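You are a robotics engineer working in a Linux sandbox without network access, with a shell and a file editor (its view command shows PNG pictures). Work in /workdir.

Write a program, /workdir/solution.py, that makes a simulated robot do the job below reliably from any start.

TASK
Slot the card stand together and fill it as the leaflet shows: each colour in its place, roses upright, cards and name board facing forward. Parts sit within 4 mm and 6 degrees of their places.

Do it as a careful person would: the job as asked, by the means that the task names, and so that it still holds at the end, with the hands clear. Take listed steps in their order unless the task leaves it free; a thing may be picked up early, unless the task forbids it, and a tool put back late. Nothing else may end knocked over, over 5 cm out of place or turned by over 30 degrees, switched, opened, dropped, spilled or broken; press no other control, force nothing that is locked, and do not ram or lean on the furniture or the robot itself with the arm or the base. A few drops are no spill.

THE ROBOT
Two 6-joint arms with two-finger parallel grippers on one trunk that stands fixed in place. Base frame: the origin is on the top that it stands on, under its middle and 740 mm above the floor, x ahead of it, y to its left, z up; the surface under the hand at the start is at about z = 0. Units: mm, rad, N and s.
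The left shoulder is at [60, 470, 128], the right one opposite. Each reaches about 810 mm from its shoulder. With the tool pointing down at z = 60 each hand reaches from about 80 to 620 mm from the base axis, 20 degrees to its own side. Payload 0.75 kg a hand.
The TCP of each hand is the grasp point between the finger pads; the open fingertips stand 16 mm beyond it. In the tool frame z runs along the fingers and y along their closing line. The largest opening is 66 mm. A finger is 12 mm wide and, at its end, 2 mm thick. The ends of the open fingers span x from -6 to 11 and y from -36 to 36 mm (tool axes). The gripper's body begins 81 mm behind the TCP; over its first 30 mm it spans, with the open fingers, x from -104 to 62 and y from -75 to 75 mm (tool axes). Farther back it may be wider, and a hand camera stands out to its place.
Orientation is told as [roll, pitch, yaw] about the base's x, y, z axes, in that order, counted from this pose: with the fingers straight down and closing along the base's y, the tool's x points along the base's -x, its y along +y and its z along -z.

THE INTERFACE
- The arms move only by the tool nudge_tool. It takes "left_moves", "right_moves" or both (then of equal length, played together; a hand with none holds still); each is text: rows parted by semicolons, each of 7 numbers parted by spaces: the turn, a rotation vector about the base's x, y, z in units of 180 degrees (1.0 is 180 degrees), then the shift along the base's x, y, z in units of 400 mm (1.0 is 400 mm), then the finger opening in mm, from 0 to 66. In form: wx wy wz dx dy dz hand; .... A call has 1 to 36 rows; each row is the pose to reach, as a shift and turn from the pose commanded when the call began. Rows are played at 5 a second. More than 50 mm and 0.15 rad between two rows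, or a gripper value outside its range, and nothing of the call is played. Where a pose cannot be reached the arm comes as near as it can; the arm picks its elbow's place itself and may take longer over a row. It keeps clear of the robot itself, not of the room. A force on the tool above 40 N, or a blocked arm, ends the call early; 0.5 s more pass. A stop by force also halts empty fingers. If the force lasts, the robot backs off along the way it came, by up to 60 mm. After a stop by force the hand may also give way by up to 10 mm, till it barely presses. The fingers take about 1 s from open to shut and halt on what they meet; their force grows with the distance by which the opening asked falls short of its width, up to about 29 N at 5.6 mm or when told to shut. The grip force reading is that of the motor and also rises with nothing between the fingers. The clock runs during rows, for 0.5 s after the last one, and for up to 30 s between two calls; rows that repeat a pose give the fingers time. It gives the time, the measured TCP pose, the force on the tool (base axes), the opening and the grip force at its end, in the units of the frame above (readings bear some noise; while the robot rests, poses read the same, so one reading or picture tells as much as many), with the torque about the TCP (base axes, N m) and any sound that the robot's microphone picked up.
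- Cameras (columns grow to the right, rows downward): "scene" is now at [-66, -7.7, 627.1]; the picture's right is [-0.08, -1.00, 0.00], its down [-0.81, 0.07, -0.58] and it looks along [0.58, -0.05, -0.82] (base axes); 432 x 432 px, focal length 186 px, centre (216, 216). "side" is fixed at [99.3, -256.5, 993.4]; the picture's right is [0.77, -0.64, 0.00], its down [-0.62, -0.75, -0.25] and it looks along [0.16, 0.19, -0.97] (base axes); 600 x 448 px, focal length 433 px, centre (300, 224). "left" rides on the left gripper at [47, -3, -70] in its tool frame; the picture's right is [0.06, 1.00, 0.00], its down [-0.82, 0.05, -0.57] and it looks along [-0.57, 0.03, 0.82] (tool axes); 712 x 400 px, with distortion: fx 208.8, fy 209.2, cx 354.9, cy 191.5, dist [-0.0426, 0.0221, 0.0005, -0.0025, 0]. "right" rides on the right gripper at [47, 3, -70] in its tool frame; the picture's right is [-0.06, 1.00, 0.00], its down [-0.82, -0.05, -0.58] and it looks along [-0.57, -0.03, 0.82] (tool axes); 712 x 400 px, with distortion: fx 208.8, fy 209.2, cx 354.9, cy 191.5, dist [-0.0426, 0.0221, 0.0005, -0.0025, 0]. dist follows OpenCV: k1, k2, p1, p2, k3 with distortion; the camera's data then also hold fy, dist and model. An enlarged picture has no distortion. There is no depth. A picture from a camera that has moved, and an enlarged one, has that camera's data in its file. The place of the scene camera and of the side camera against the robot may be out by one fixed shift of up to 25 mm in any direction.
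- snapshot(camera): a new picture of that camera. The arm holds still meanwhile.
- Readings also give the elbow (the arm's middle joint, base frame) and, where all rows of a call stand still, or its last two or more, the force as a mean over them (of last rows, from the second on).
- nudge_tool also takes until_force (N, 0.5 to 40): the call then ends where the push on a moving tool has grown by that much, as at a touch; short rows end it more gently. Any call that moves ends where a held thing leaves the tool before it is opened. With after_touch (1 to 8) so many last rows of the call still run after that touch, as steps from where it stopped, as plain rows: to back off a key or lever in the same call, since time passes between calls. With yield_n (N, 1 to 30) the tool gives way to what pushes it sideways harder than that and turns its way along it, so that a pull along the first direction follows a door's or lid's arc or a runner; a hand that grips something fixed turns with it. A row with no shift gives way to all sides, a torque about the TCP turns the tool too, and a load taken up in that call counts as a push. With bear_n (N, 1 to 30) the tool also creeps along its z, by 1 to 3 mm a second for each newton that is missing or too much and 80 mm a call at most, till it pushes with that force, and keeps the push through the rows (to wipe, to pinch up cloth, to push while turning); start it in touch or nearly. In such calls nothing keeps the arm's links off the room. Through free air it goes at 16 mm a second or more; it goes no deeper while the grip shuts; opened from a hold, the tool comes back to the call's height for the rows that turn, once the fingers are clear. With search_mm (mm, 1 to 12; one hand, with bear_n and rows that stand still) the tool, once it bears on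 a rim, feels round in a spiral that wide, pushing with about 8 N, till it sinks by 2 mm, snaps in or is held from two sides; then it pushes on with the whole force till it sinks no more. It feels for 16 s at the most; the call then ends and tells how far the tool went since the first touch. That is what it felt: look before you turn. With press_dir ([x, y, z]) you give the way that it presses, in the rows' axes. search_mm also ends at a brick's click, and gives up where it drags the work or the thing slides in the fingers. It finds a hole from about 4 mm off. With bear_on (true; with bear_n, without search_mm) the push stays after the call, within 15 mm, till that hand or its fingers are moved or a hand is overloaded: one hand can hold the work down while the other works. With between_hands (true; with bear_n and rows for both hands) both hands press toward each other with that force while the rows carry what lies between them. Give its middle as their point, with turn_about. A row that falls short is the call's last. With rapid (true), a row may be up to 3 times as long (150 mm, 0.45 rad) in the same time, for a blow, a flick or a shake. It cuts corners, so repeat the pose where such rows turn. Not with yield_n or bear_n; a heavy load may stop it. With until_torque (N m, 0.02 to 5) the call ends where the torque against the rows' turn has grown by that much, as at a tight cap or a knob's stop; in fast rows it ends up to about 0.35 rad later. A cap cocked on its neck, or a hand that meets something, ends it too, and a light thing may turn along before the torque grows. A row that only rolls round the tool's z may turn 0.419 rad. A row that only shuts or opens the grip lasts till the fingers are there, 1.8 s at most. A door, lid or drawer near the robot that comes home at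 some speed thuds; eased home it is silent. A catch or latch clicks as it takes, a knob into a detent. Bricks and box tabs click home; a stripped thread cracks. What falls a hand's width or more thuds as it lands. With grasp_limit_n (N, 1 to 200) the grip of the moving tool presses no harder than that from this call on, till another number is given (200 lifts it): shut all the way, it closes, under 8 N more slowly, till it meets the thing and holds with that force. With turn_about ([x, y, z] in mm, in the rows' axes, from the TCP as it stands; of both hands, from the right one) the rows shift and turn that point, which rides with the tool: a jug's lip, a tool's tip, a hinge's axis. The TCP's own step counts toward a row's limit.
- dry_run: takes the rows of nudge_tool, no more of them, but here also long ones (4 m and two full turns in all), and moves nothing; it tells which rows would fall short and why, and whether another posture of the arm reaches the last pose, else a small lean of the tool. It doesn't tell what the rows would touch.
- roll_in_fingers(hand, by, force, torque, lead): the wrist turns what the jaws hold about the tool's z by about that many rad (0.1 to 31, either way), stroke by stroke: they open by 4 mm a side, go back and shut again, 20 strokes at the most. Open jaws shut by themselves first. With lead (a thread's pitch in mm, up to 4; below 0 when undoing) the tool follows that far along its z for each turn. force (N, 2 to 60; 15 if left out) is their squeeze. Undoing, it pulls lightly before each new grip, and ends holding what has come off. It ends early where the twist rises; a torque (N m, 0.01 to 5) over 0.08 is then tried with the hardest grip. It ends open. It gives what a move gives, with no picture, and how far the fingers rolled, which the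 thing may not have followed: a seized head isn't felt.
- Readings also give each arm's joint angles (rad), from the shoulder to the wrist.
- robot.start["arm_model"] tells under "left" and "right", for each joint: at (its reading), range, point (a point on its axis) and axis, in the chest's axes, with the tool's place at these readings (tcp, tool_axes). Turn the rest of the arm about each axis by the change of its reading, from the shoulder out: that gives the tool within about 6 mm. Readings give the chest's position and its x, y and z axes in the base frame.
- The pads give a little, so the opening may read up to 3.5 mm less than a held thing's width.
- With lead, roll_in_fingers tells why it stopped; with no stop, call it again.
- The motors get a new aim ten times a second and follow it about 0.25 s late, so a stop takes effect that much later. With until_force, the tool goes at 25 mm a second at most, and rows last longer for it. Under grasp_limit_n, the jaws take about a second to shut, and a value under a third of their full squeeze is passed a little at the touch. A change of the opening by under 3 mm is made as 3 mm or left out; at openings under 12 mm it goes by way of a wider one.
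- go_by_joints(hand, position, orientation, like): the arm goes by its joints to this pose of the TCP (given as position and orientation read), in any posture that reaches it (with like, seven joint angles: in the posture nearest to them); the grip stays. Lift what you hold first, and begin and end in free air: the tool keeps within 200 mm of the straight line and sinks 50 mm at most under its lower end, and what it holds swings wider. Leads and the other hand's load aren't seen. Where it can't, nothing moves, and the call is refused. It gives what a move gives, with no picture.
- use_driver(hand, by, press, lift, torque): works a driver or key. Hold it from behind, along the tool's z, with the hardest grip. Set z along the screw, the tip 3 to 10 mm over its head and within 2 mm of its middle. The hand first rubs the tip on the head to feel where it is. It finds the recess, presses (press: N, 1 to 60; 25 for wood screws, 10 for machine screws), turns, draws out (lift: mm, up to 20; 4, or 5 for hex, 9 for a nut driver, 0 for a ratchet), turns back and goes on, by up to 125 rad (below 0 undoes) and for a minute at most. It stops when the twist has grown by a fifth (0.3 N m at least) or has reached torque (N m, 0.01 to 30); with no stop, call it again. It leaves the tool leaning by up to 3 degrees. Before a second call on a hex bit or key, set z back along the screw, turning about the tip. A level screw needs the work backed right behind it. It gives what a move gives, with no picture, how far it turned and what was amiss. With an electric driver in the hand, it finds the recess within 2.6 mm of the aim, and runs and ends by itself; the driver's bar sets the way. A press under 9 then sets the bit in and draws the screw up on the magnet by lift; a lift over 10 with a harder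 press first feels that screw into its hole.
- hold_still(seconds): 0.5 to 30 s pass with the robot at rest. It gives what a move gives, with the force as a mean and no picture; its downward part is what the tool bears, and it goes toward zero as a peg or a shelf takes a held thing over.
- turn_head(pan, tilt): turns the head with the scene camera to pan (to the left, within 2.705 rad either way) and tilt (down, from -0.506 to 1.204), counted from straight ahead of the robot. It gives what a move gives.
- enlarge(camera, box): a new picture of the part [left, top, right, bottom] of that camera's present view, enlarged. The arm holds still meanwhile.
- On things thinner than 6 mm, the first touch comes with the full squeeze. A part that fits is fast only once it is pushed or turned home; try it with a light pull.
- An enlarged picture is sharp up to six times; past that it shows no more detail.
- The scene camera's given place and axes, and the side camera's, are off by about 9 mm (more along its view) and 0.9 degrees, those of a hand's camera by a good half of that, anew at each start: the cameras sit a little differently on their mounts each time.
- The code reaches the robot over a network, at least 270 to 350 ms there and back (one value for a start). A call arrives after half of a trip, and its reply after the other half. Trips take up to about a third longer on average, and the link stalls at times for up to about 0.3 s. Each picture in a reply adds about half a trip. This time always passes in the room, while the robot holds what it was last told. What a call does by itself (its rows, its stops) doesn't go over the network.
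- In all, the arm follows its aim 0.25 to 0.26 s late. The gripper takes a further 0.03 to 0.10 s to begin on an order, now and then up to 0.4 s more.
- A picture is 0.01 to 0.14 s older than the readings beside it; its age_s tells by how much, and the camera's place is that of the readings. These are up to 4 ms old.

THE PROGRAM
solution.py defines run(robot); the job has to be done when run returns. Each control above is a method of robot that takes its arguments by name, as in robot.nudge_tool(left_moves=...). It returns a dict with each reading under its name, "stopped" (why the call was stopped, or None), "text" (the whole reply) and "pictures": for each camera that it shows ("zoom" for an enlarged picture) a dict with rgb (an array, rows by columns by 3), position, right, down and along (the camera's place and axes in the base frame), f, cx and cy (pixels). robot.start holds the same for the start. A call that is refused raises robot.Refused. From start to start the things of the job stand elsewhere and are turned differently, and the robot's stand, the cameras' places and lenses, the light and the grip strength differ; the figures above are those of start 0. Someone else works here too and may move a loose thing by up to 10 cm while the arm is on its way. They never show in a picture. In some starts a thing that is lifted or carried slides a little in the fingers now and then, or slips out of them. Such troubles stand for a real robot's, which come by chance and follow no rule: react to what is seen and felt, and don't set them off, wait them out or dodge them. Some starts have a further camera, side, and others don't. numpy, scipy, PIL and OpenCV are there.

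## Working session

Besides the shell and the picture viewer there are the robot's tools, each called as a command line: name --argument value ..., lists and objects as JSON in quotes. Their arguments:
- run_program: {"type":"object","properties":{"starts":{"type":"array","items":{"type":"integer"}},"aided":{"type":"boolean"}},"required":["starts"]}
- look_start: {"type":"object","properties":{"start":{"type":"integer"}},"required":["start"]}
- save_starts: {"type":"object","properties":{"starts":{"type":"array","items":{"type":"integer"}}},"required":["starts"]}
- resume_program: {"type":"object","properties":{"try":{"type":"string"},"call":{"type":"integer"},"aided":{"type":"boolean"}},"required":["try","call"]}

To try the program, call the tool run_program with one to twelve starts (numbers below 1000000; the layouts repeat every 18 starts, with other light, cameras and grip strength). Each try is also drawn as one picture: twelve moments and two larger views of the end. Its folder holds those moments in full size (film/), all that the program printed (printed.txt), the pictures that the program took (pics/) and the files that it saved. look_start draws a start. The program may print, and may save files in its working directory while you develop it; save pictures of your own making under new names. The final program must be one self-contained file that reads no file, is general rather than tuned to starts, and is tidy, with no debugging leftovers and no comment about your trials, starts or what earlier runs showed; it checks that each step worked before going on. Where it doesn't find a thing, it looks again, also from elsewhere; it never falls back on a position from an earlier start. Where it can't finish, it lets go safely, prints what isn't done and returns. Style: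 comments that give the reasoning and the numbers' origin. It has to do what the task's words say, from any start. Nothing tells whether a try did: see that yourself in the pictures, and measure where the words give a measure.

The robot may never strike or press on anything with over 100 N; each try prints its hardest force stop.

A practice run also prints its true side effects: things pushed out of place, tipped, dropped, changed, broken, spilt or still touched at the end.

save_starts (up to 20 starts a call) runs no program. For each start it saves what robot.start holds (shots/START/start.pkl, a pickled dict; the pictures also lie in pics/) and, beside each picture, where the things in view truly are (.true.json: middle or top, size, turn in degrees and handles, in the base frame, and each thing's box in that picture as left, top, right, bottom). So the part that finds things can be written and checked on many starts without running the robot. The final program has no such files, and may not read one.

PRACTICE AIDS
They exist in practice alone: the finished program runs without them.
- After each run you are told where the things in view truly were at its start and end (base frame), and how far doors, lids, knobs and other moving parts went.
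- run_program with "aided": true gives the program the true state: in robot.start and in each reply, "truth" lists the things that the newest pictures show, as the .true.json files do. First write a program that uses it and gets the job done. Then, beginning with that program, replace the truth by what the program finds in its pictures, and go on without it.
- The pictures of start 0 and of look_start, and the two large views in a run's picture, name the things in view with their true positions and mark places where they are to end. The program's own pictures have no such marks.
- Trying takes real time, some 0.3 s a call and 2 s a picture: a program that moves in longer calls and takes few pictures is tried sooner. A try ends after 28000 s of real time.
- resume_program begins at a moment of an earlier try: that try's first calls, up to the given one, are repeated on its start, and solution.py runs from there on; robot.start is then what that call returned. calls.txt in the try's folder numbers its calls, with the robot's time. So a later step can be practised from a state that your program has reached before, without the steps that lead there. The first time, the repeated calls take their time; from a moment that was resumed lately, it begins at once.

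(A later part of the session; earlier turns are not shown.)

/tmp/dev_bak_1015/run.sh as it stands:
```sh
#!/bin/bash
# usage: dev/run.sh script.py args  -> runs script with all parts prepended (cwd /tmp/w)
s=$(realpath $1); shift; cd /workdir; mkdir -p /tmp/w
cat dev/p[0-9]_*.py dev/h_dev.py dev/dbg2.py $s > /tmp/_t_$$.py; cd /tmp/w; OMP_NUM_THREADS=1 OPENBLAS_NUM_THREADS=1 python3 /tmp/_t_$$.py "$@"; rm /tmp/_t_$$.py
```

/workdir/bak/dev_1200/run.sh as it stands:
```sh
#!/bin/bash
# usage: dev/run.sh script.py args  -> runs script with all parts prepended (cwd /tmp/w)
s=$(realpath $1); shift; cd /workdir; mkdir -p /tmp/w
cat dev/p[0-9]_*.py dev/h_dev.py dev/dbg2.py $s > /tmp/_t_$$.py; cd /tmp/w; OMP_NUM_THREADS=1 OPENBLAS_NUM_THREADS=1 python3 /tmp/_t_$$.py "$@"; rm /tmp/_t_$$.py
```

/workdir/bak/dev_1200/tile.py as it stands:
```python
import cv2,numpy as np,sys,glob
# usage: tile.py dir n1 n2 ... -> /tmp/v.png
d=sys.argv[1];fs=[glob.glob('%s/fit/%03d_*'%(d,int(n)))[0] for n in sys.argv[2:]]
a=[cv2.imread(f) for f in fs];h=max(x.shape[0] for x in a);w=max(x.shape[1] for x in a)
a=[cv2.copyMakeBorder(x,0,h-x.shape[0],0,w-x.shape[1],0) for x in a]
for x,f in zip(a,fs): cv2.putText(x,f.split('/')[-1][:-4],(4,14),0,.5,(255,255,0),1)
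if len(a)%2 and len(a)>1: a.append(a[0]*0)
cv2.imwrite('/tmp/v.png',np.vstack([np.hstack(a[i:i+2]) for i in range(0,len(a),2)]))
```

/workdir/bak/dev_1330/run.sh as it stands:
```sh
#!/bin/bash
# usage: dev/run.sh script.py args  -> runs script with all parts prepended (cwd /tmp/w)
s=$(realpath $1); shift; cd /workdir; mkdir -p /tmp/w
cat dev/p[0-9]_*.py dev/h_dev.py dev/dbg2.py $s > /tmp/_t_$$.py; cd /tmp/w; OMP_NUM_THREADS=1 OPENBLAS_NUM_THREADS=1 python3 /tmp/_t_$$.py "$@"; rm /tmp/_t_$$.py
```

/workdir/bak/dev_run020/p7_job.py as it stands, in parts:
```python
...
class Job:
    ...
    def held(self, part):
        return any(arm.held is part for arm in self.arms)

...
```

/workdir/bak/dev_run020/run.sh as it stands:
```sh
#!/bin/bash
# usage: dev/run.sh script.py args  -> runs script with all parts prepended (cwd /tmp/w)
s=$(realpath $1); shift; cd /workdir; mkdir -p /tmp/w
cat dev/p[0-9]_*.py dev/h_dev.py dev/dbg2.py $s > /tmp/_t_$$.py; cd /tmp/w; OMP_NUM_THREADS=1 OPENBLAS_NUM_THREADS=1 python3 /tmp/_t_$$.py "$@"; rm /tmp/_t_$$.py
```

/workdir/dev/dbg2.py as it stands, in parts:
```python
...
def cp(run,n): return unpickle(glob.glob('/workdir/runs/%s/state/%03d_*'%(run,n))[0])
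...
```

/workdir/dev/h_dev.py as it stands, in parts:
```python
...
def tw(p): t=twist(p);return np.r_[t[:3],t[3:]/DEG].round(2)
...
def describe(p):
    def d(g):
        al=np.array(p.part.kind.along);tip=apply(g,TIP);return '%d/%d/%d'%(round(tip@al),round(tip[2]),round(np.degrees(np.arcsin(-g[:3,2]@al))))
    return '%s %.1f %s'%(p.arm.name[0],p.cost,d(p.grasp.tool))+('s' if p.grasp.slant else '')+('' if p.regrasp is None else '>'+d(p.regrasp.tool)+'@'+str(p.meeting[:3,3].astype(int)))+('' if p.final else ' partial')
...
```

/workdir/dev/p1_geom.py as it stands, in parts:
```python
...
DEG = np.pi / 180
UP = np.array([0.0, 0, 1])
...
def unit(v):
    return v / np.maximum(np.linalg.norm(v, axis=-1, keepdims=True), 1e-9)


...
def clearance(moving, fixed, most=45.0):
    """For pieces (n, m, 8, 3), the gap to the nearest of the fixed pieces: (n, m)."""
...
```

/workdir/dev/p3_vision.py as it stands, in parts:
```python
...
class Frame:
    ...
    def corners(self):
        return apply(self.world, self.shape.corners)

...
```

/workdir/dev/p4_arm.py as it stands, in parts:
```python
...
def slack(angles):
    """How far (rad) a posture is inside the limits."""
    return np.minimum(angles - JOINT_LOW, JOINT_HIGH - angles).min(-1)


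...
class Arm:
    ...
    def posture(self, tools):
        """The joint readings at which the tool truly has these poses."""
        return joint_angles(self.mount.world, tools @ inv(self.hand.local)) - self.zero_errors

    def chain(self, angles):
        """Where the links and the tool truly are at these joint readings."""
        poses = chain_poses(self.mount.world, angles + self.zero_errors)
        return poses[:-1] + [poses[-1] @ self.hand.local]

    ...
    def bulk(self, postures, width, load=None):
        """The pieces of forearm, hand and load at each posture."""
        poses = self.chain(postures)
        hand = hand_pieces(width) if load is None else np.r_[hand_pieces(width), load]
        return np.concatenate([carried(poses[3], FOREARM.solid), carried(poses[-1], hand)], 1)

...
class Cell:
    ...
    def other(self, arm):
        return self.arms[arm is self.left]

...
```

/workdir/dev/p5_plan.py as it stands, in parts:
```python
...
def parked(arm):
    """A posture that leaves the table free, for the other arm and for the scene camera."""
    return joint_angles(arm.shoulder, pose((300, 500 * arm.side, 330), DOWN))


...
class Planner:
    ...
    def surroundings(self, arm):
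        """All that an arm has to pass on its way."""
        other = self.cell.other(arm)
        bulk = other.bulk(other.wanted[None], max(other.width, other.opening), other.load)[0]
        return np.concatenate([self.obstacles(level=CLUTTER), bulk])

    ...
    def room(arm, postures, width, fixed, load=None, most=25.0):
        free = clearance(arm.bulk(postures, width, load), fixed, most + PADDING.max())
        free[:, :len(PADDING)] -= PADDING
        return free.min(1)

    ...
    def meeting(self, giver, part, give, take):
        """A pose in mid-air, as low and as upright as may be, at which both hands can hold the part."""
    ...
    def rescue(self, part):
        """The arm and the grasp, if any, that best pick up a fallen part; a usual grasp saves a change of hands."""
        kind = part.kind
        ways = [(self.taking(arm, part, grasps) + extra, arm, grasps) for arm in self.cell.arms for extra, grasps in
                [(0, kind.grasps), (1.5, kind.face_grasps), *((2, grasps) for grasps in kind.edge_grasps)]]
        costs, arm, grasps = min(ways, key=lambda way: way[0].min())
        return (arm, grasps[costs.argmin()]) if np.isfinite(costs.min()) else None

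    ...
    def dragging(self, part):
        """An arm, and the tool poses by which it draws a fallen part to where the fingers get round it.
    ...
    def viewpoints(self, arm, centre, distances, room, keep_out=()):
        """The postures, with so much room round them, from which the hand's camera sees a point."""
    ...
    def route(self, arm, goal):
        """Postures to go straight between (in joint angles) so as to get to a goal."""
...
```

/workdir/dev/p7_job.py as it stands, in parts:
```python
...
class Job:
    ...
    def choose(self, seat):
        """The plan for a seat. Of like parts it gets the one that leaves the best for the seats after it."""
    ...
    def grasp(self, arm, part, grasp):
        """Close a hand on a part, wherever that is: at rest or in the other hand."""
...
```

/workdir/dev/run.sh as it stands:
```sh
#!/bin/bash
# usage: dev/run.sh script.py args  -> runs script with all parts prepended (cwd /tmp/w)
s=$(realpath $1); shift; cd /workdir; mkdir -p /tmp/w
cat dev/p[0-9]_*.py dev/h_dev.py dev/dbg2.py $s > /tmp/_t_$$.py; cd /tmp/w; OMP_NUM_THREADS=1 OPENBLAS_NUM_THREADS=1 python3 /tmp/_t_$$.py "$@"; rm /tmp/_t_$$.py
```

```bash
cd /workdir; grep -nE '=====|SETBACK|STOPPED|CHECKP|in hand|moved|FOUND|LOST' runs/033_start98/log.txt | tail -42 | cut -c1-170; ls runs/033_start98/state | tail -12
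cat > /tmp/t98.py <<'E'
j=cp('033_start98',385)
P=j.planner
arm=j.cell.holder
print(arm.name,arm.held.name,tw(arm.hand.world),arm.wanted,arm.angles,arm.width)
seat=[s for s in j.seats if s.part is None][0]
plan=j.choose(seat);print(describe(plan))
goal=arm.posture(plan.meeting@plan.grasp.tool)
print('goal',goal,slack(goal))
for a in j.arms: print(a.name,a.wanted,tw(a.hand.world))
fixed=P.surroundings(arm)
for nm,q in(('now',arm.wanted),('goal',goal)):
    f=clearance(arm.bulk(q[None],arm.width,arm.load),fixed,60.);print(nm,f.round(1), P.room(arm,q[None],arm.width,fixed,arm.load))
for t in j.kit.things: print(t.name,tw(t.world)[[0,1,2,5]])
try: print(P.route(arm,goal))
except Blocked as e: print(e)
o=j.cell.other(arm)
try: print(P.route(o,parked(o)))
except Blocked as e: print('other',e)
E
dev/run.sh /tmp/t98.py
```

```text
358:===== back ledge r 1.7 0/21/0 68.881264472
362: moved [-0.34  0.79 -0.   -0.    0.    0.16]
376: in hand [ 0.35 -0.1   0.   -0.    0.09 -0.14] 25.7
381:  misses [ -0.54 -10.1   64.07  -0.55  -9.79  63.8 ] tilt [0.98 0.13 0.11] in hand [ 0.55  0.03 -0.98 -0.42  0.3   0.09] base [ 197.06  -50.01 -175.89] F [-0.4 -6.7 -
387:  misses [ 2.21 -2.84 27.43  2.2  -2.56 29.17] tilt [ 0.03 -0.69  0.2 ] in hand [ 0.39  0.09 -0.7  -0.62  0.21  0.02] base [ 197.09  -50.04 -175.9 ] F [0.8 1.6 1.3] 2
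396:  misses [ 0.55  0.89 13.71  0.55  1.04 13.98] tilt [ 0.02 -0.1   0.07] in hand [ 0.51  0.11 -0.82 -0.71  0.25  0.02] base [ 196.84  -50.14 -175.88] F [0.5 1.3 2.7] 2
400:  misses [0.38 0.79 4.93 0.38 0.66 5.31] tilt [ 0.08 -0.16 -0.03] in hand [ 0.42  0.09 -0.79 -0.72  0.25  0.02] base [ 196.85  -50.13 -175.88] F [-0.5  0.7  1.2] 25.7
406:CHECKPOINT 285 6 t 505.4 wall 774
407:===== name board r 1.2 0/24/0 72.246580976
411: moved [ 0.14 -0.66 -0.    0.04 -0.    0.06]
423: in hand [-0.38 -0.04 -0.9  -0.04  0.11 -0.07] 4.9
428:  misses [ 1.76  2.05 41.26  1.75  2.84 42.25] tilt [ 1.01 -0.4   0.33] in hand [ 0.73  0.02 -0.37 -0.78 -0.05  0.04] base [ 197.07  -50.05 -175.9 ] F [-0.4 -1.2  0. 
436:  misses [ 0.06 -0.03 30.56  0.05 -1.12 31.21] tilt [-0.23 -0.26 -0.45] in hand [ 0.73 -0.02 -0.62 -0.73 -0.05  0.08] base [ 196.98  -50.11 -175.93] F [0.7 1.9 2.8] 4
444:  misses [ 1.09 -0.25 15.54  1.09 -0.33 16.19] tilt [-0.28 -0.27 -0.03] in hand [ 0.75  0.   -0.39 -0.48 -0.02  0.05] base [ 197.14  -50.07 -175.92] F [1.7 0.4 6.9] 4
448:  misses [0.2  0.04 0.56 0.2  0.13 1.54] tilt [-0.05 -0.4   0.04] in hand [ 0.75  0.02 -0.51 -0.67 -0.26  0.  ] base [ 196.95  -50.02 -175.87] F [1.1 1.5 3.2] 4.9
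454:CHECKPOINT 329 7 t 585.8 wall 887
455:===== purple card r 3.9 34/81/50 75.744565352
459: moved [-0.24 -0.5   0.32 -0.08  0.    0.05]
472: in hand [ 0.76 -0.02 -0.1  -0.36  0.2   0.16] 1.9
477:  misses [ 1.2  -3.64 46.25  1.2  -3.91 46.47] tilt [-0.7  -0.15 -0.16] in hand [ 0.1  -0.12 -0.49 -0.06  0.24  0.04] base [ 197.18  -51.15 -175.69] F [ 0.6 -0.2  2.1
482:  misses [ 0.32 -0.45 31.4   0.32 -0.27 31.36] tilt [0.11 0.04 0.11] in hand [ 0.09 -0.06 -0.51 -0.06  0.23 -0.05] base [ 197.34  -51.15 -175.72] F [-0.6  0.2  1.7] 1
488:  misses [ 0.35  0.75 13.82  0.35  0.52 13.53] tilt [-0.16  0.17 -0.15] in hand [ 0.1  -0.06 -0.73 -0.04  0.03 -0.  ] base [ 197.39  -51.16 -175.73] F [-0.8  0.8  1.2
494:CHECKPOINT 367 8 t 649.8 wall 984
495:===== red card l 4.4 34/77/30>-34/77/-10@[ 350 -110   65] 81.116058005
499: moved [-0.74 -0.08 -0.41  0.06  0.01  0.1 ]
511: in hand [-0.88  0.04 -2.19 -0.14  0.16 -0.07] 1.9
512:SETBACK Blocked('no free way')
513:CHECKPOINT 385 8 t 697.8 wall 1062
514:SETBACK Blocked('no free way')
515:CHECKPOINT 391 8 t 710.3 wall 1082
516:SETBACK Blocked('no free way')
517:CHECKPOINT 397 8 t 722.0 wall 1101
518:SETBACK Blocked('no free way')
519:CHECKPOINT 403 8 t 732.9 wall 1121
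520:SETBACK Blocked('no free way')
521:CHECKPOINT 408 8 t 741.7 wall 1137
522:SETBACK Blocked('no free way')
523:CHECKPOINT 413 8 t 750.4 wall 1152
524:SETBACK Blocked('no free way')
525:CHECKPOINT 418 8 t 759.1 wall 1167
526:SETBACK Blocked('no free way')
527:LOST red [ 80.02 300.03   1.27  -0.44  -0.45 179.46]
199_4.pkl
242_5.pkl
285_6.pkl
329_7.pkl
367_8.pkl
385_8.pkl
391_8.pkl
397_8.pkl
403_8.pkl
408_8.pkl
413_8.pkl
418_8.pkl
left red [299.11 498.82 333.56   3.82 179.31  -2.54] [ 0.12 -0.33  1.57  0.    1.91  0.12] [ 0.12 -0.34  1.56  0.01  1.91  0.12] 1.9
l 3.5 32/76/30>-34/77/-10@[ 350 -110   65]
goal [-1.01  0.62  0.98 -0.28  1.1  -2.53] 0.4656419414272195
left [ 0.12 -0.33  1.57  0.    1.91  0.12] [299.11 498.82 333.56   3.82 179.31  -2.54]
right [ 1.72  0.13  1.62 -0.88  1.6   1.75] [151.65 -79.28 241.67  -6.06 129.64  -0.87]
now [[60. 60. 60. 60. 60. 60. 60. 60. 60. 60. 60. 60.]] [25.]
goal [[60.  32.3 32.3 32.2 47.9 60.  60.  53.8 60.  54.3 60.  40. ]] [25.]
base [ 197.34  -51.08   -0.   -175.8 ]
card block [245.76 183.78   0.    58.41]
panel block [ 529.67  201.5    -0.   -164.95]
board block [ 451.77 -262.95    0.    -89.49]
panel [ 267.32  -46.56    6.45 -175.69]
panel [ 127.55  -56.18    6.92 -175.79]
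green [ 268.67  106.1     5.01 -121.56]
pink [ 217.87  137.37    4.97 -121.51]
blue [ 166.53  169.04    5.01 -121.54]
yellow [ 325.48  198.25    4.99 -121.45]
red [306.24 496.03 236.14  -1.94]
purple [ 248.52  -77.91   95.08 -175.5 ]
name board [ 192.81    7.31   20.07 -175.87]
back rail [ 201.23 -106.56   94.24 -175.82]
ledge [ 194.54  -16.26   22.75 -175.9 ]
ledge [ 199.21  -81.72   82.95 -175.67]
ledge [ 196.92  -48.87   52.87 -175.79]
leaflet [ 534.89 -170.98    0.    -82.81]
[[ 0.12 -0.33  1.57  0.    1.91  0.12]
 [-0.94  0.43  0.95 -0.28  1.33 -2.54]
 [-1.01  0.62  0.98 -0.28  1.1  -2.53]]
other no free way
```

```bash
cd /workdir; cat > /tmp/t98.py <<'E'
j=cp('033_start98',385)
P=j.planner
arm=j.cell.right
fixed=P.surroundings(arm)
goal=parked(arm)
print(arm.wanted,goal,arm.width,arm.opening)
for nm,q in(('now',arm.wanted),('goal',goal)):
    b=arm.bulk(q[None],arm.width,arm.load)
    f=clearance(b,fixed,60.);print(nm,f.round(1), P.room(arm,q[None],arm.width,fixed,arm.load))
    for k in range(len(fixed)):
        f=clearance(b,fixed[k:k+1],60.)
        if f.min()<30: print(k,fixed[k].min(0),fixed[k].max(0),f.round(0))
for q in np.linspace(arm.wanted,goal,12):
    print(q,tw(arm.chain(q)[-1]),P.room(arm,q[None],arm.width,fixed))
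print([p[:3,3] for p in arm.chain(arm.wanted)])
E
dev/run.sh /tmp/t98.py; ls runs/033_start98 runs/033_start98/film
```

```text
[ 1.72  0.13  1.62 -0.88  1.6   1.75] [-0.12 -0.33  1.57  0.    1.91 -0.12] 11.9 24
now [[17.5 56.1 60.  55.5 56.1 60.  59.1 21.6 60.  23.5  3.8]] [-0.21]
1 [-95. -50.   0.] [ 50.  50. 540.] [[18. 60. 60. 56. 60. 60. 59. 22. 60. 24.  4.]]
goal [[60. 60. 60. 60. 60. 60. 60. 60. 60. 60. 60.]] [25.]
[ 1.72  0.13  1.62 -0.88  1.6   1.75] [151.91 -76.98 236.    -6.33 129.32  -1.57] [-0.21]
[ 1.56  0.08  1.61 -0.8   1.62  1.58] [ 205.29 -109.19  242.45   -3.99  134.42  -10.8 ] [14.16]
[ 1.39  0.04  1.61 -0.72  1.65  1.41] [ 249.92 -147.33  249.03   -1.98  140.17  -18.31] [25.]
[ 1.22  0.    1.6  -0.64  1.68  1.24] [ 285.57 -189.42  255.88   -0.31  146.43  -23.84] [25.]
[ 1.05 -0.04  1.6  -0.56  1.71  1.07] [ 312.39 -233.65  263.13    0.99  152.98  -27.16] [25.]
[ 0.88 -0.08  1.59 -0.48  1.74  0.9 ] [ 330.82 -278.42  270.87    1.88  159.53  -28.13] [25.]
[ 0.72 -0.12  1.59 -0.4   1.77  0.73] [ 341.51 -322.38  279.2     2.32  165.68  -26.75] [25.]
[ 0.55 -0.17  1.59 -0.32  1.79  0.56] [ 345.27 -364.43  288.17    2.24  171.01  -23.18] [25.]
[ 0.38 -0.21  1.58 -0.24  1.82  0.39] [ 342.98 -403.68  297.8     1.61  175.07  -17.86] [25.]
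[ 0.21 -0.25  1.58 -0.16  1.85  0.22] [ 335.54 -439.47  308.09    0.43  177.53  -11.39] [25.]
[ 0.04 -0.29  1.57 -0.08  1.88  0.05] [ 323.9  -471.31  319.01   -1.3   178.2    -4.57] [25.]
[-0.12 -0.33  1.57  0.    1.91 -0.12] [ 308.96 -498.88  330.49   -3.51  177.1     1.8 ] [25.]
[array([  59.35, -470.6 ,  129.13]), array([  59.35, -470.6 ,  129.13]), array([  41.17, -372.06,  418.19]), array([  41.17, -372.06,  418.19]), array([ -2.31, -80.33, 363.36]), array([ -2.31, -80.33, 363.36]), array([151.91, -76.98, 236.  ])]
runs/033_start98:
calls.txt
film
film.png
fit
log.txt
pics
printed.txt
solution.py
state

runs/033_start98/film:
00_0s.png
01_42s.png
02_66s.png
03_130s.png
04_165s.png
05_211s.png
06_263s.png
07_326s.png
08_402s.png
09_526s.png
10_659s.png
11_801s.png
```

```bash
cd /workdir; grep -nE '=====|SETBACK|STOPPED|CHECKP|FOUND|LOST' runs/033_start92/log.txt | tail -32 | cut -c1-170; ls runs/033_start92/state | tail -12
cat > /tmp/t92.py <<'E'
for n in (331,354):
  j=cp('033_start92',n)
  P=j.planner
  print(n,j.setbacks,{p.name:v for p,v in j.doubtful.items()})
  for arm in j.arms:
    fixed=P.surroundings(arm)
    print(arm.name,arm.wanted,tw(arm.hand.world),arm.width,arm.opening,arm.held)
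    b=arm.bulk(arm.wanted[None],arm.width,arm.load)
    f=clearance(b,fixed,60.);print(f.round(1), P.room(arm,arm.wanted[None],arm.width,fixed,arm.load))
    try: P.route(arm,parked(arm));print('park ok')
    except Blocked as e: print(e)
  for t in j.kit.things: print(t.name,tw(t.world)[[0,1,2,5]],getattr(t,'fallen',None))
E
dev/run.sh /tmp/t92.py
```

```text
279:CHECKPOINT 187 2 t 327.9 wall 507
280:===== back rail r 0.0 0/26/0 59.281136288
328:CHECKPOINT 233 3 t 405.9 wall 597
329:===== front ledge r 0.0 0/21/0 64.587182244
375:CHECKPOINT 277 4 t 479.8 wall 713
376:===== middle ledge r 0.0 0/21/0 68.592079243
421:CHECKPOINT 317 5 t 535.9 wall 804
422:===== back ledge r 1.7 0/21/0 71.928483081
440:STOPPED stopped in row 7 (right hand): the held thing left the tool; the commanded pose is now the measured one [  20.18 -198.73  175.98 -172.05   52.43   -0.1 ] [0. 
441:SETBACK Stopped('stopped in row 7 (right hand): the held thing left the tool; the commanded pose is now the measured one')
442:CHECKPOINT 331 5 t 560.4 wall 835
443:LOST ledge [  23.42 -200.82  139.85    0.36    0.1   146.51]
477:LOST ledge [    0.     0. -9000.     0.     0.     0.]
490:SETBACK Blocked('no free way')
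491:CHECKPOINT 354 5 t 623.9 wall 913
525:LOST ledge [ -68.89 -313.5    13.64  -87.81   25.4   -25.27]
538:SETBACK Blocked('no free way')
539:CHECKPOINT 376 5 t 683.1 wall 988
573:LOST ledge [ -67.53 -313.93   13.7   -87.73   25.31  -25.24]
586:SETBACK Blocked('no free way')
587:CHECKPOINT 398 5 t 743.4 wall 1069
621:LOST ledge [ -66.8  -314.09   13.72  -87.78   25.33  -25.19]
634:SETBACK Blocked('no free way')
635:CHECKPOINT 420 5 t 802.3 wall 1153
670:LOST ledge [ -66.47 -314.2    13.56   31.5   109.2   108.88]
683:SETBACK Blocked('no free way')
684:CHECKPOINT 442 5 t 861.8 wall 1230
719:LOST ledge [ -50.32 -289.03   13.25   86.61  -24.94  -25.4 ]
732:SETBACK Blocked('no free way')
733:CHECKPOINT 464 5 t 920.2 wall 1299
768:LOST ledge [ -66.21 -314.28   13.65  -87.72   25.3   -25.17]
781:SETBACK Blocked('no free way')
139_1.pkl
187_2.pkl
233_3.pkl
277_4.pkl
317_5.pkl
331_5.pkl
354_5.pkl
376_5.pkl
398_5.pkl
420_5.pkl
442_5.pkl
464_5.pkl
331 1 {}
left [-0.58  0.47  1.43 -1.09  1.37  1.82] [366.07  53.56 168.45 117.7   67.82 -68.15] 65.5 66.0 None
[[60. 60. 60. 60. 60. 60. 60. 60. 60. 60. 60.]] [25.]
park ok
right [ 1.72 -0.27  2.04  0.05  1.35 -0.81] [  20.18 -198.73  175.98 -172.05   52.43   -0.1 ] 0.0 0 <__main__.Part object at 0x7f96cce41c50>
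[[60. 60. 60. 60. 60. 60. 60. 60. 60. 60. 60. 60.]] [25.]
park ok
base [ 284.9   -85.53    0.   -173.69] False
card block [227.18 191.07  -0.    95.07] False
panel block [375.21 132.72   0.   178.17] False
board block [ 409.25 -365.45    0.    -73.56] False
panel [ 214.63  -93.1     6.42 -173.81] False
panel [ 354.23  -77.57    6.39 -173.78] False
green [291.6  144.35   5.01 -84.9 ] False
pink [231.75 137.41   5.01 -84.99] False
blue [171.82 131.62   4.98 -84.84] False
yellow [282.77 249.66   4.98 -84.7 ] False
red [222.61 244.67   4.99 -84.82] False
purple [162.63 239.55   5.   -84.98] False
name board [ 389.11 -371.01    5.    -73.77] False
back rail [ 290.82 -140.85   94.47 -173.58] False
ledge [ 280.66  -50.47   22.86 -173.74] False
ledge [ 284.62  -82.71   53.01 -173.67] False
ledge [  23.42 -200.82  139.85  146.51] False
leaflet [ 503.26 -186.87    0.    -90.17] False
354 2 {'ledge': array([  23.5 , -200.82,  154.85])}
left [-1.16  0.08  1.6  -0.7   1.07  1.15] [137.27  -5.58 243.34 129.47  75.   -53.81] 65.5 66.0 None
[[60. 60. 60. 60. 60. 60. 60. 60. 60. 60. 60.]] [25.]
park ok
right [-0.12 -0.33  1.57  0.    1.91 -0.12] [ 299.17 -506.89  326.3     0.25 -177.28    4.05] 7.9 8.0 None
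[[60. 60. 60. 60. 60. 60. 60. 60. 60. 60. 60.]] [25.]
park ok
base [ 284.56  -85.19   -0.   -173.77] False
card block [226.57 192.44   0.    95.14] False
panel block [373.99 133.16   0.   178.3 ] False
board block [ 408.53 -365.26   -0.    -73.48] False
panel [ 214.33  -92.73    6.4  -173.86] False
panel [ 353.87  -77.44    6.41 -173.85] False
green [291.21 144.27   5.01 -84.96] False
pink [231.3  138.7    5.01 -84.99] False
blue [171.26 133.08   4.98 -84.79] False
yellow [281.83 250.94   4.99 -84.73] False
red [221.86 246.11   4.99 -84.74] False
purple [161.97 240.98   5.   -84.91] False
name board [ 388.41 -370.86    5.    -73.66] False
back rail [ 290.38 -140.56   94.45 -173.68] False
ledge [ 280.38  -50.14   22.86 -173.81] False
ledge [ 284.32  -82.27   53.01 -173.74] False
ledge [ -68.89 -313.5    13.64  -25.27] True
leaflet [ 502.62 -186.63    0.    -90.18] False
```

```bash
cd /workdir; sed -n 440,492p runs/033_start92/log.txt | grep -v creep | cut -c1-230; cat > /tmp/t92.py <<'E'
j=cp('033_start92',354)
P=j.planner
part=[p for p in j.kit.ledges if p.fallen][0]
for arm in j.arms:
    centre=part.corners.mean(0)
    postures=P.viewpoints(arm,centre,(300,380),45)
    heading = unit((centre - arm.shoulder[:3, 3]) * [1, 1, 0])
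    wish = np.sin(35 * DEG) * heading - np.cos(35 * DEG) * UP
    print(arm.name,len(postures))
    if not len(postures): continue
    tools = arm.chain(postures)[-1]
    order=np.argsort(-(tools[:, :3, 2] @ wish - 0.1 * abs(postures[:, 5])))
    for k in order[:6]:
        t=time.time()
        try: P.route(arm,postures[k]);r='ok'
        except Blocked as e: r=str(e)
        print(postures[k],tw(tools[k]),r,round(time.time()-t,1))
print(P.rescue(part))
try:
    a,t=P.dragging(part);print(a.name,t[:,:3,3])
except Blocked as e: print(e)
E
dev/run.sh /tmp/t92.py
```

```text
STOPPED stopped in row 7 (right hand): the held thing left the tool; the commanded pose is now the measured one [  20.18 -198.73  175.98 -172.05   52.43   -0.1 ] [0.  1.5 1.1] 0.0
SETBACK Stopped('stopped in row 7 (right hand): the held thing left the tool; the commanded pose is now the measured one')
CHECKPOINT 331 5 t 560.4 wall 835
LOST ledge [  23.42 -200.82  139.85    0.36    0.1   146.51]
  try base [285. -86.] -173 -> [ 284.78  -85.5  -173.76] 0.93
  try card block [227. 191.] 95 -> [226.68 192.11  95.16] 0.93
  try panel block [375. 132.] 178 -> [374.15 132.92 178.33] 0.9
  try board block [ 409. -365.] -73 -> [ 408.87 -365.51  -73.45] 0.94
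  try leaflet [ 503. -187.] -90 -> [ 502.9  -186.84  -90.16] 0.71
  try leaflet [ 492. -184.] -90 -> [ 502.89 -186.84  -90.16] 0.71
  try leaflet [ 640. -104.] -54 -> [ 625.02 -102.1   -54.77] 0.14
  try leaflet [ 576. -124.] -118 -> [ 570.82 -130.69 -119.17] 0.16
  try leaflet [ 492. -240.] -90 -> [ 502.99 -237.08  -90.09] 0.4
  try leaflet [ 500. -120.] -94 -> [ 503.19 -127.5   -90.18] 0.54
   print green -0.52 88 0.48
   print green -0.52 88 0.48
   print green -0.52 88 0.45
   print green -0.52 80 0.48
   print pink -0.55 88 0.53
   print pink -0.55 88 0.51
   print pink -0.55 88 0.55
   print pink -0.55 66 0.45
   print blue -0.39 88 0.93
   print blue -0.39 85 0.95
   print blue -0.39 88 0.94
   print blue -0.39 49 0.94
   print yellow -0.56 88 0.93
   print yellow -0.56 88 0.93
   print red -0.53 32 0.97
   print red -0.53 88 0.93
   print red -0.53 88 0.93
   print purple -0.37 40 0.98
   print purple -0.37 88 0.98
   print purple -0.37 88 0.98
   print name board -0.44 366 0.82
   print name board -0.44 177 0.84
   print name board -0.44 366 0.81
LOST ledge [    0.     0. -9000.     0.     0.     0.]
 fit 162 stock base 0.86/38 card b 0.97/10 panel  0.97/29 panel 0.95/33 panel 1.00/5 green 0.75/2 pink 1.00/1 back r 0.94/30 ledge 0.73/29 ledge 0.91/47
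 fit 165 seek rank0 ledge 0.00/132
 fit 168 seek rank0 ledge 0.32/46
  resting [0.69 0.66 0.64 0.62 0.6  0.58 0.55 0.52]
 fit 171 seek rank0 ledge 0.89/96
 fit 174 seek rank0 ledge 0.88/98
 fit 177 seek rank0 ledge 0.55/111
 fit 180 seek rank0 ledge 0.87/99
 fit 183 seek rank0 ledge 0.88/98
 fit 186 seek rank0 ledge 0.89/97
SETBACK Blocked('no free way')
CHECKPOINT 354 5 t 623.9 wall 913
  try base [285. -85.] -173 -> [ 284.46  -85.19 -173.77] 0.93
left 2
[-2.16  0.77  1.08  1.12  1.07 -1.6 ] [-157.66 -128.1   121.35   61.82  107.07  -35.69] no free way 4.4
[-2.29  0.63  1.24  1.12  1.17 -1.69] [-195.25  -63.    148.71   61.82  107.07  -35.69] no free way 4.0
right 48
[ 2.21 -0.65  2.11  0.04  1.57  0.13] [ -46.36 -320.34  238.22 -153.61   88.69    6.71] ok 0.0
[ 2.23 -0.65  1.84  0.03  1.84  0.15] [ -36.01 -338.27  315.5  -153.61   88.69    6.71] ok 0.0
[ 2.12 -0.64  2.1   0.07  1.57 -0.3 ] [ -40.56 -314.2   238.22 -167.4    60.93    7.31] ok 0.0
[ 2.08 -0.64  1.84  0.08  1.84 -0.33] [ -24.7  -327.51  315.5  -167.4    60.93    7.31] ok 0.0
[ 2.29 -0.64  2.1   0.    1.58  0.56] [ -53.91 -324.13  238.22 -135.35  113.57    5.91] ok 0.0
[ 2.37 -0.63  1.83 -0.01  1.85  0.62] [ -50.32 -344.52  315.5  -135.35  113.57    5.91] ok 0.0
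(<__main__.Arm object at 0x7fbed6f5ca50>, Grasp(tool=array([[ 0.87,  0.  ,  0.5 , -9.82],
       [-0.5 ,  0.  ,  0.87, -9.8 ],
       [ 0.  , -1.  ,  0.  , 15.  ],
       [ 0.  ,  0.  ,  0.  ,  1.  ]]), cost=np.float64(0.0), width=np.float64(30.0), opening=np.float64(48.0), slant=0.0))
right [[ -63.42 -298.28   42.53]
 [ -63.42 -278.28   42.53]
 [ -63.42 -258.28   42.53]
 [ -63.42 -238.28   42.53]]
```

```bash
cd /workdir; grep -vE 'print|creep|  try' runs/033_start95/log.txt | sed -n '/===== left panel/,$p' | cut -c1-220 | sed -n 1,10p;  grep -vE 'print|creep|  try' runs/033_start95/log.txt | sed -n '/===== right panel/,$p' | cut -c1-250 | sed -n 1,60p; cat dev/tile.py
```

```text
===== left panel l 1.1 20/62/-30 33.866712872
 fit 20 pre rank0 panel 0.92/156 panel  0.78/26 panel 0.98/96
 moved [ 0.8   2.09  0.49  0.35 -0.    0.32]
 fit 22 close rank0 panel 0.94/128 panel  0.93/29 panel 0.91/103
  dip across 2.64 along [-1.01 -1.2 ] joints [-2.12 -2.65 -0.96 -2.17 -2.37 -0.23] way [-1  1 -1 -1 -1 -1] sag [  2.58 -14.38  -6.07  -0.75   1.55   0.63]
  dip across 0.49 along [0.61 0.78] joints [-1.67 -0.31  1.79  5.4  -2.53 -2.68] way [-1  1 -1 -1 -1 -1] sag [  0.68 -16.77  -6.93  -2.7   -0.59   0.42]
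 fit 24 at rank0 panel 0.94/138 panel  0.87/27 panel 0.86/107
 grasp miss [ 0.72  0.35 -0.2  -0.1   0.34  0.1 ]
 width 5.5
 fit 25 held rank0 panel 0.89/69
===== right panel l 9.6 20/62/-30s>52/85/20@[ 280 -110   51] 37.244351272
 fit 39 pre rank0 panel 0.83/146 panel  0.85/34
 moved [-0.28  0.98 -0.28 -0.14  0.03  0.25]
 fit 41 close rank0 panel 0.25/156 panel  0.87/31
SETBACK Failed('the panel is not where it was')
CHECKPOINT 90 1 t 190.3 wall 306
LOST panel [ 590.77  112.47    5.     -0.65   -0.02 -177.33]
 fit 44 stock base 0.98/26 panel  0.86/112 board  1.00/4 panel 0.84/38 green 1.00/3 back r 0.86/5
 fit 47 seek rank0 panel 0.84/180
 fit 50 seek rank0 panel 0.00/0
===== right panel l 9.6 20/62/-30s>52/85/20@[ 280 -110   51] 51.868528292
 fit 52 pre rank0 panel 0.81/153 panel  0.92/32
 moved [-0.06  1.13 -0.06  0.07 -0.02 -0.13]
 fit 54 close rank0 panel 0.66/164 panel  0.93/32
  dip across 1.32 along [ 0.29 -0.08] joints [  0.79  -2.58   6.66 -10.71  -6.19   8.52] way [-1  1 -1  1 -1 -1] sag [ -0.3  -18.43  -4.85   1.39  -2.23   0.05]
  dip across 2.13 along [-0.99 -1.04] joints [ -1.63   2.44 -10.68   0.98   6.12  -1.09] way [-1  1 -1  1 -1 -1] sag [  0.09 -19.72  -1.52  -3.97  -5.32   4.31]
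  dip across 2.45 along [1.11 1.26] joints [ 0.27 -4.49 14.46  1.31 -6.69 -1.  ] way [-1  1 -1  1 -1 -1] sag [ -1.38 -17.53 -11.13  -3.09   0.18   3.34]
  dip across 1.24 along [-0.12 -0.22] joints [  0.93   6.85 -14.45  -2.64   8.7   -4.16] way [-1  1 -1  1 -1 -1] sag [ -1.13 -21.57   1.89  -1.9   -5.83   2.44]
 fit 56 at rank0 panel 0.22/155 panel  0.11/30
SETBACK Failed('the panel is not where it was')
CHECKPOINT 125 1 t 269.3 wall 387
LOST panel [ 601.4   109.14    5.62  -11.35   -0.2  -176.37]
 fit 59 stock base 0.99/26 panel  0.84/109 board  0.67/3 panel 0.87/39 back r 1.00/1
 fit 62 seek rank0 panel 0.81/177
 fit 65 seek rank0 panel 0.00/0
===== right panel l 10.3 20/62/-30s>52/85/20@[ 280 -110   51] 66.587556068
 fit 67 pre rank0 panel 0.79/165 panel  0.91/33
 moved [ 0.11  1.03 -0.02  0.1  -0.02 -0.17]
 fit 69 close rank0 panel 0.71/168 panel  0.95/29
  dip across 0.41 along [0.38 0.53] joints [-1.02  0.79 -0.74  4.24  0.36 -4.2 ] way [-1  1 -1  1 -1 -1] sag [  0.24 -17.8  -11.32  -2.28   3.29   3.05]
 fit 71 at rank0 panel 0.57/157 panel  0.33/31
 grasp miss [-1.52  1.95 -0.88  0.14  0.18 -0.02]
 width 0.0
SETBACK Failed('the panel has not been gripped')
CHECKPOINT 158 1 t 342.1 wall 465
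LOST panel [ 606.37  106.89    5.6   -18.03   -0.62 -175.  ]
 fit 74 stock base 1.00/15 panel  0.83/109 panel 0.90/44 back r 1.00/3
 fit 77 seek rank0 panel 0.83/187
 fit 80 seek rank0 panel 0.00/0
SETBACK Blocked('no grasp reaches both the part and its place')
CHECKPOINT 180 1 t 394.7 wall 525
SETBACK Blocked('no grasp reaches both the part and its place')
CHECKPOINT 194 1 t 415.1 wall 556
SETBACK Blocked('no grasp reaches both the part and its place')
CHECKPOINT 206 1 t 437.6 wall 586
SETBACK Blocked('no grasp reaches both the part and its place')
CHECKPOINT 218 1 t 459.5 wall 616
SETBACK Blocked('no grasp reaches both the part and its place')
END wall 659
import cv2,numpy as np,sys,glob
# usage: tile.py run:n1,n2 run:n3 ... -> /tmp/v.png (3 columns)
a=[]
for arg in sys.argv[1:]:
    d,ns=arg.split(':')
    for n in ns.split(','):
        f=glob.glob('/workdir/runs/%s/fit/%03d_*'%(d,int(n)))[0];x=cv2.imread(f);s=min(560/x.shape[1],330/x.shape[0]);x=cv2.resize(x,None,fx=s,fy=s,interpolation=cv2.INTER_AREA)
        x=cv2.copyMakeBorder(x,0,330-x.shape[0],0,560-x.shape[1],0);cv2.putText(x,f.split('/')[-1][:-4],(4,14),0,.5,(255,255,0),1);a.append(x)
while len(a)>3 and len(a)%3: a.append(a[0]*0)
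cv2.imwrite('/tmp/v.png',np.vstack([np.hstack(a[i:i+3]) for i in range(0,len(a),3)]))
```

```bash
cd /workdir; python3 dev/tile.py 033_start95:39,40,41,54,55,56,69,70,71; grep -E "start|panel" runs/033_start95/printed.txt | head
```

```text
Setback: the panel is not where it was
Setback: the panel is not where it was
Setback: the panel has not been gripped
Not done: right panel, back rail, front ledge, middle ledge, back ledge, name board, purple card, red card, blue card, green card, pink card, yellow card
```

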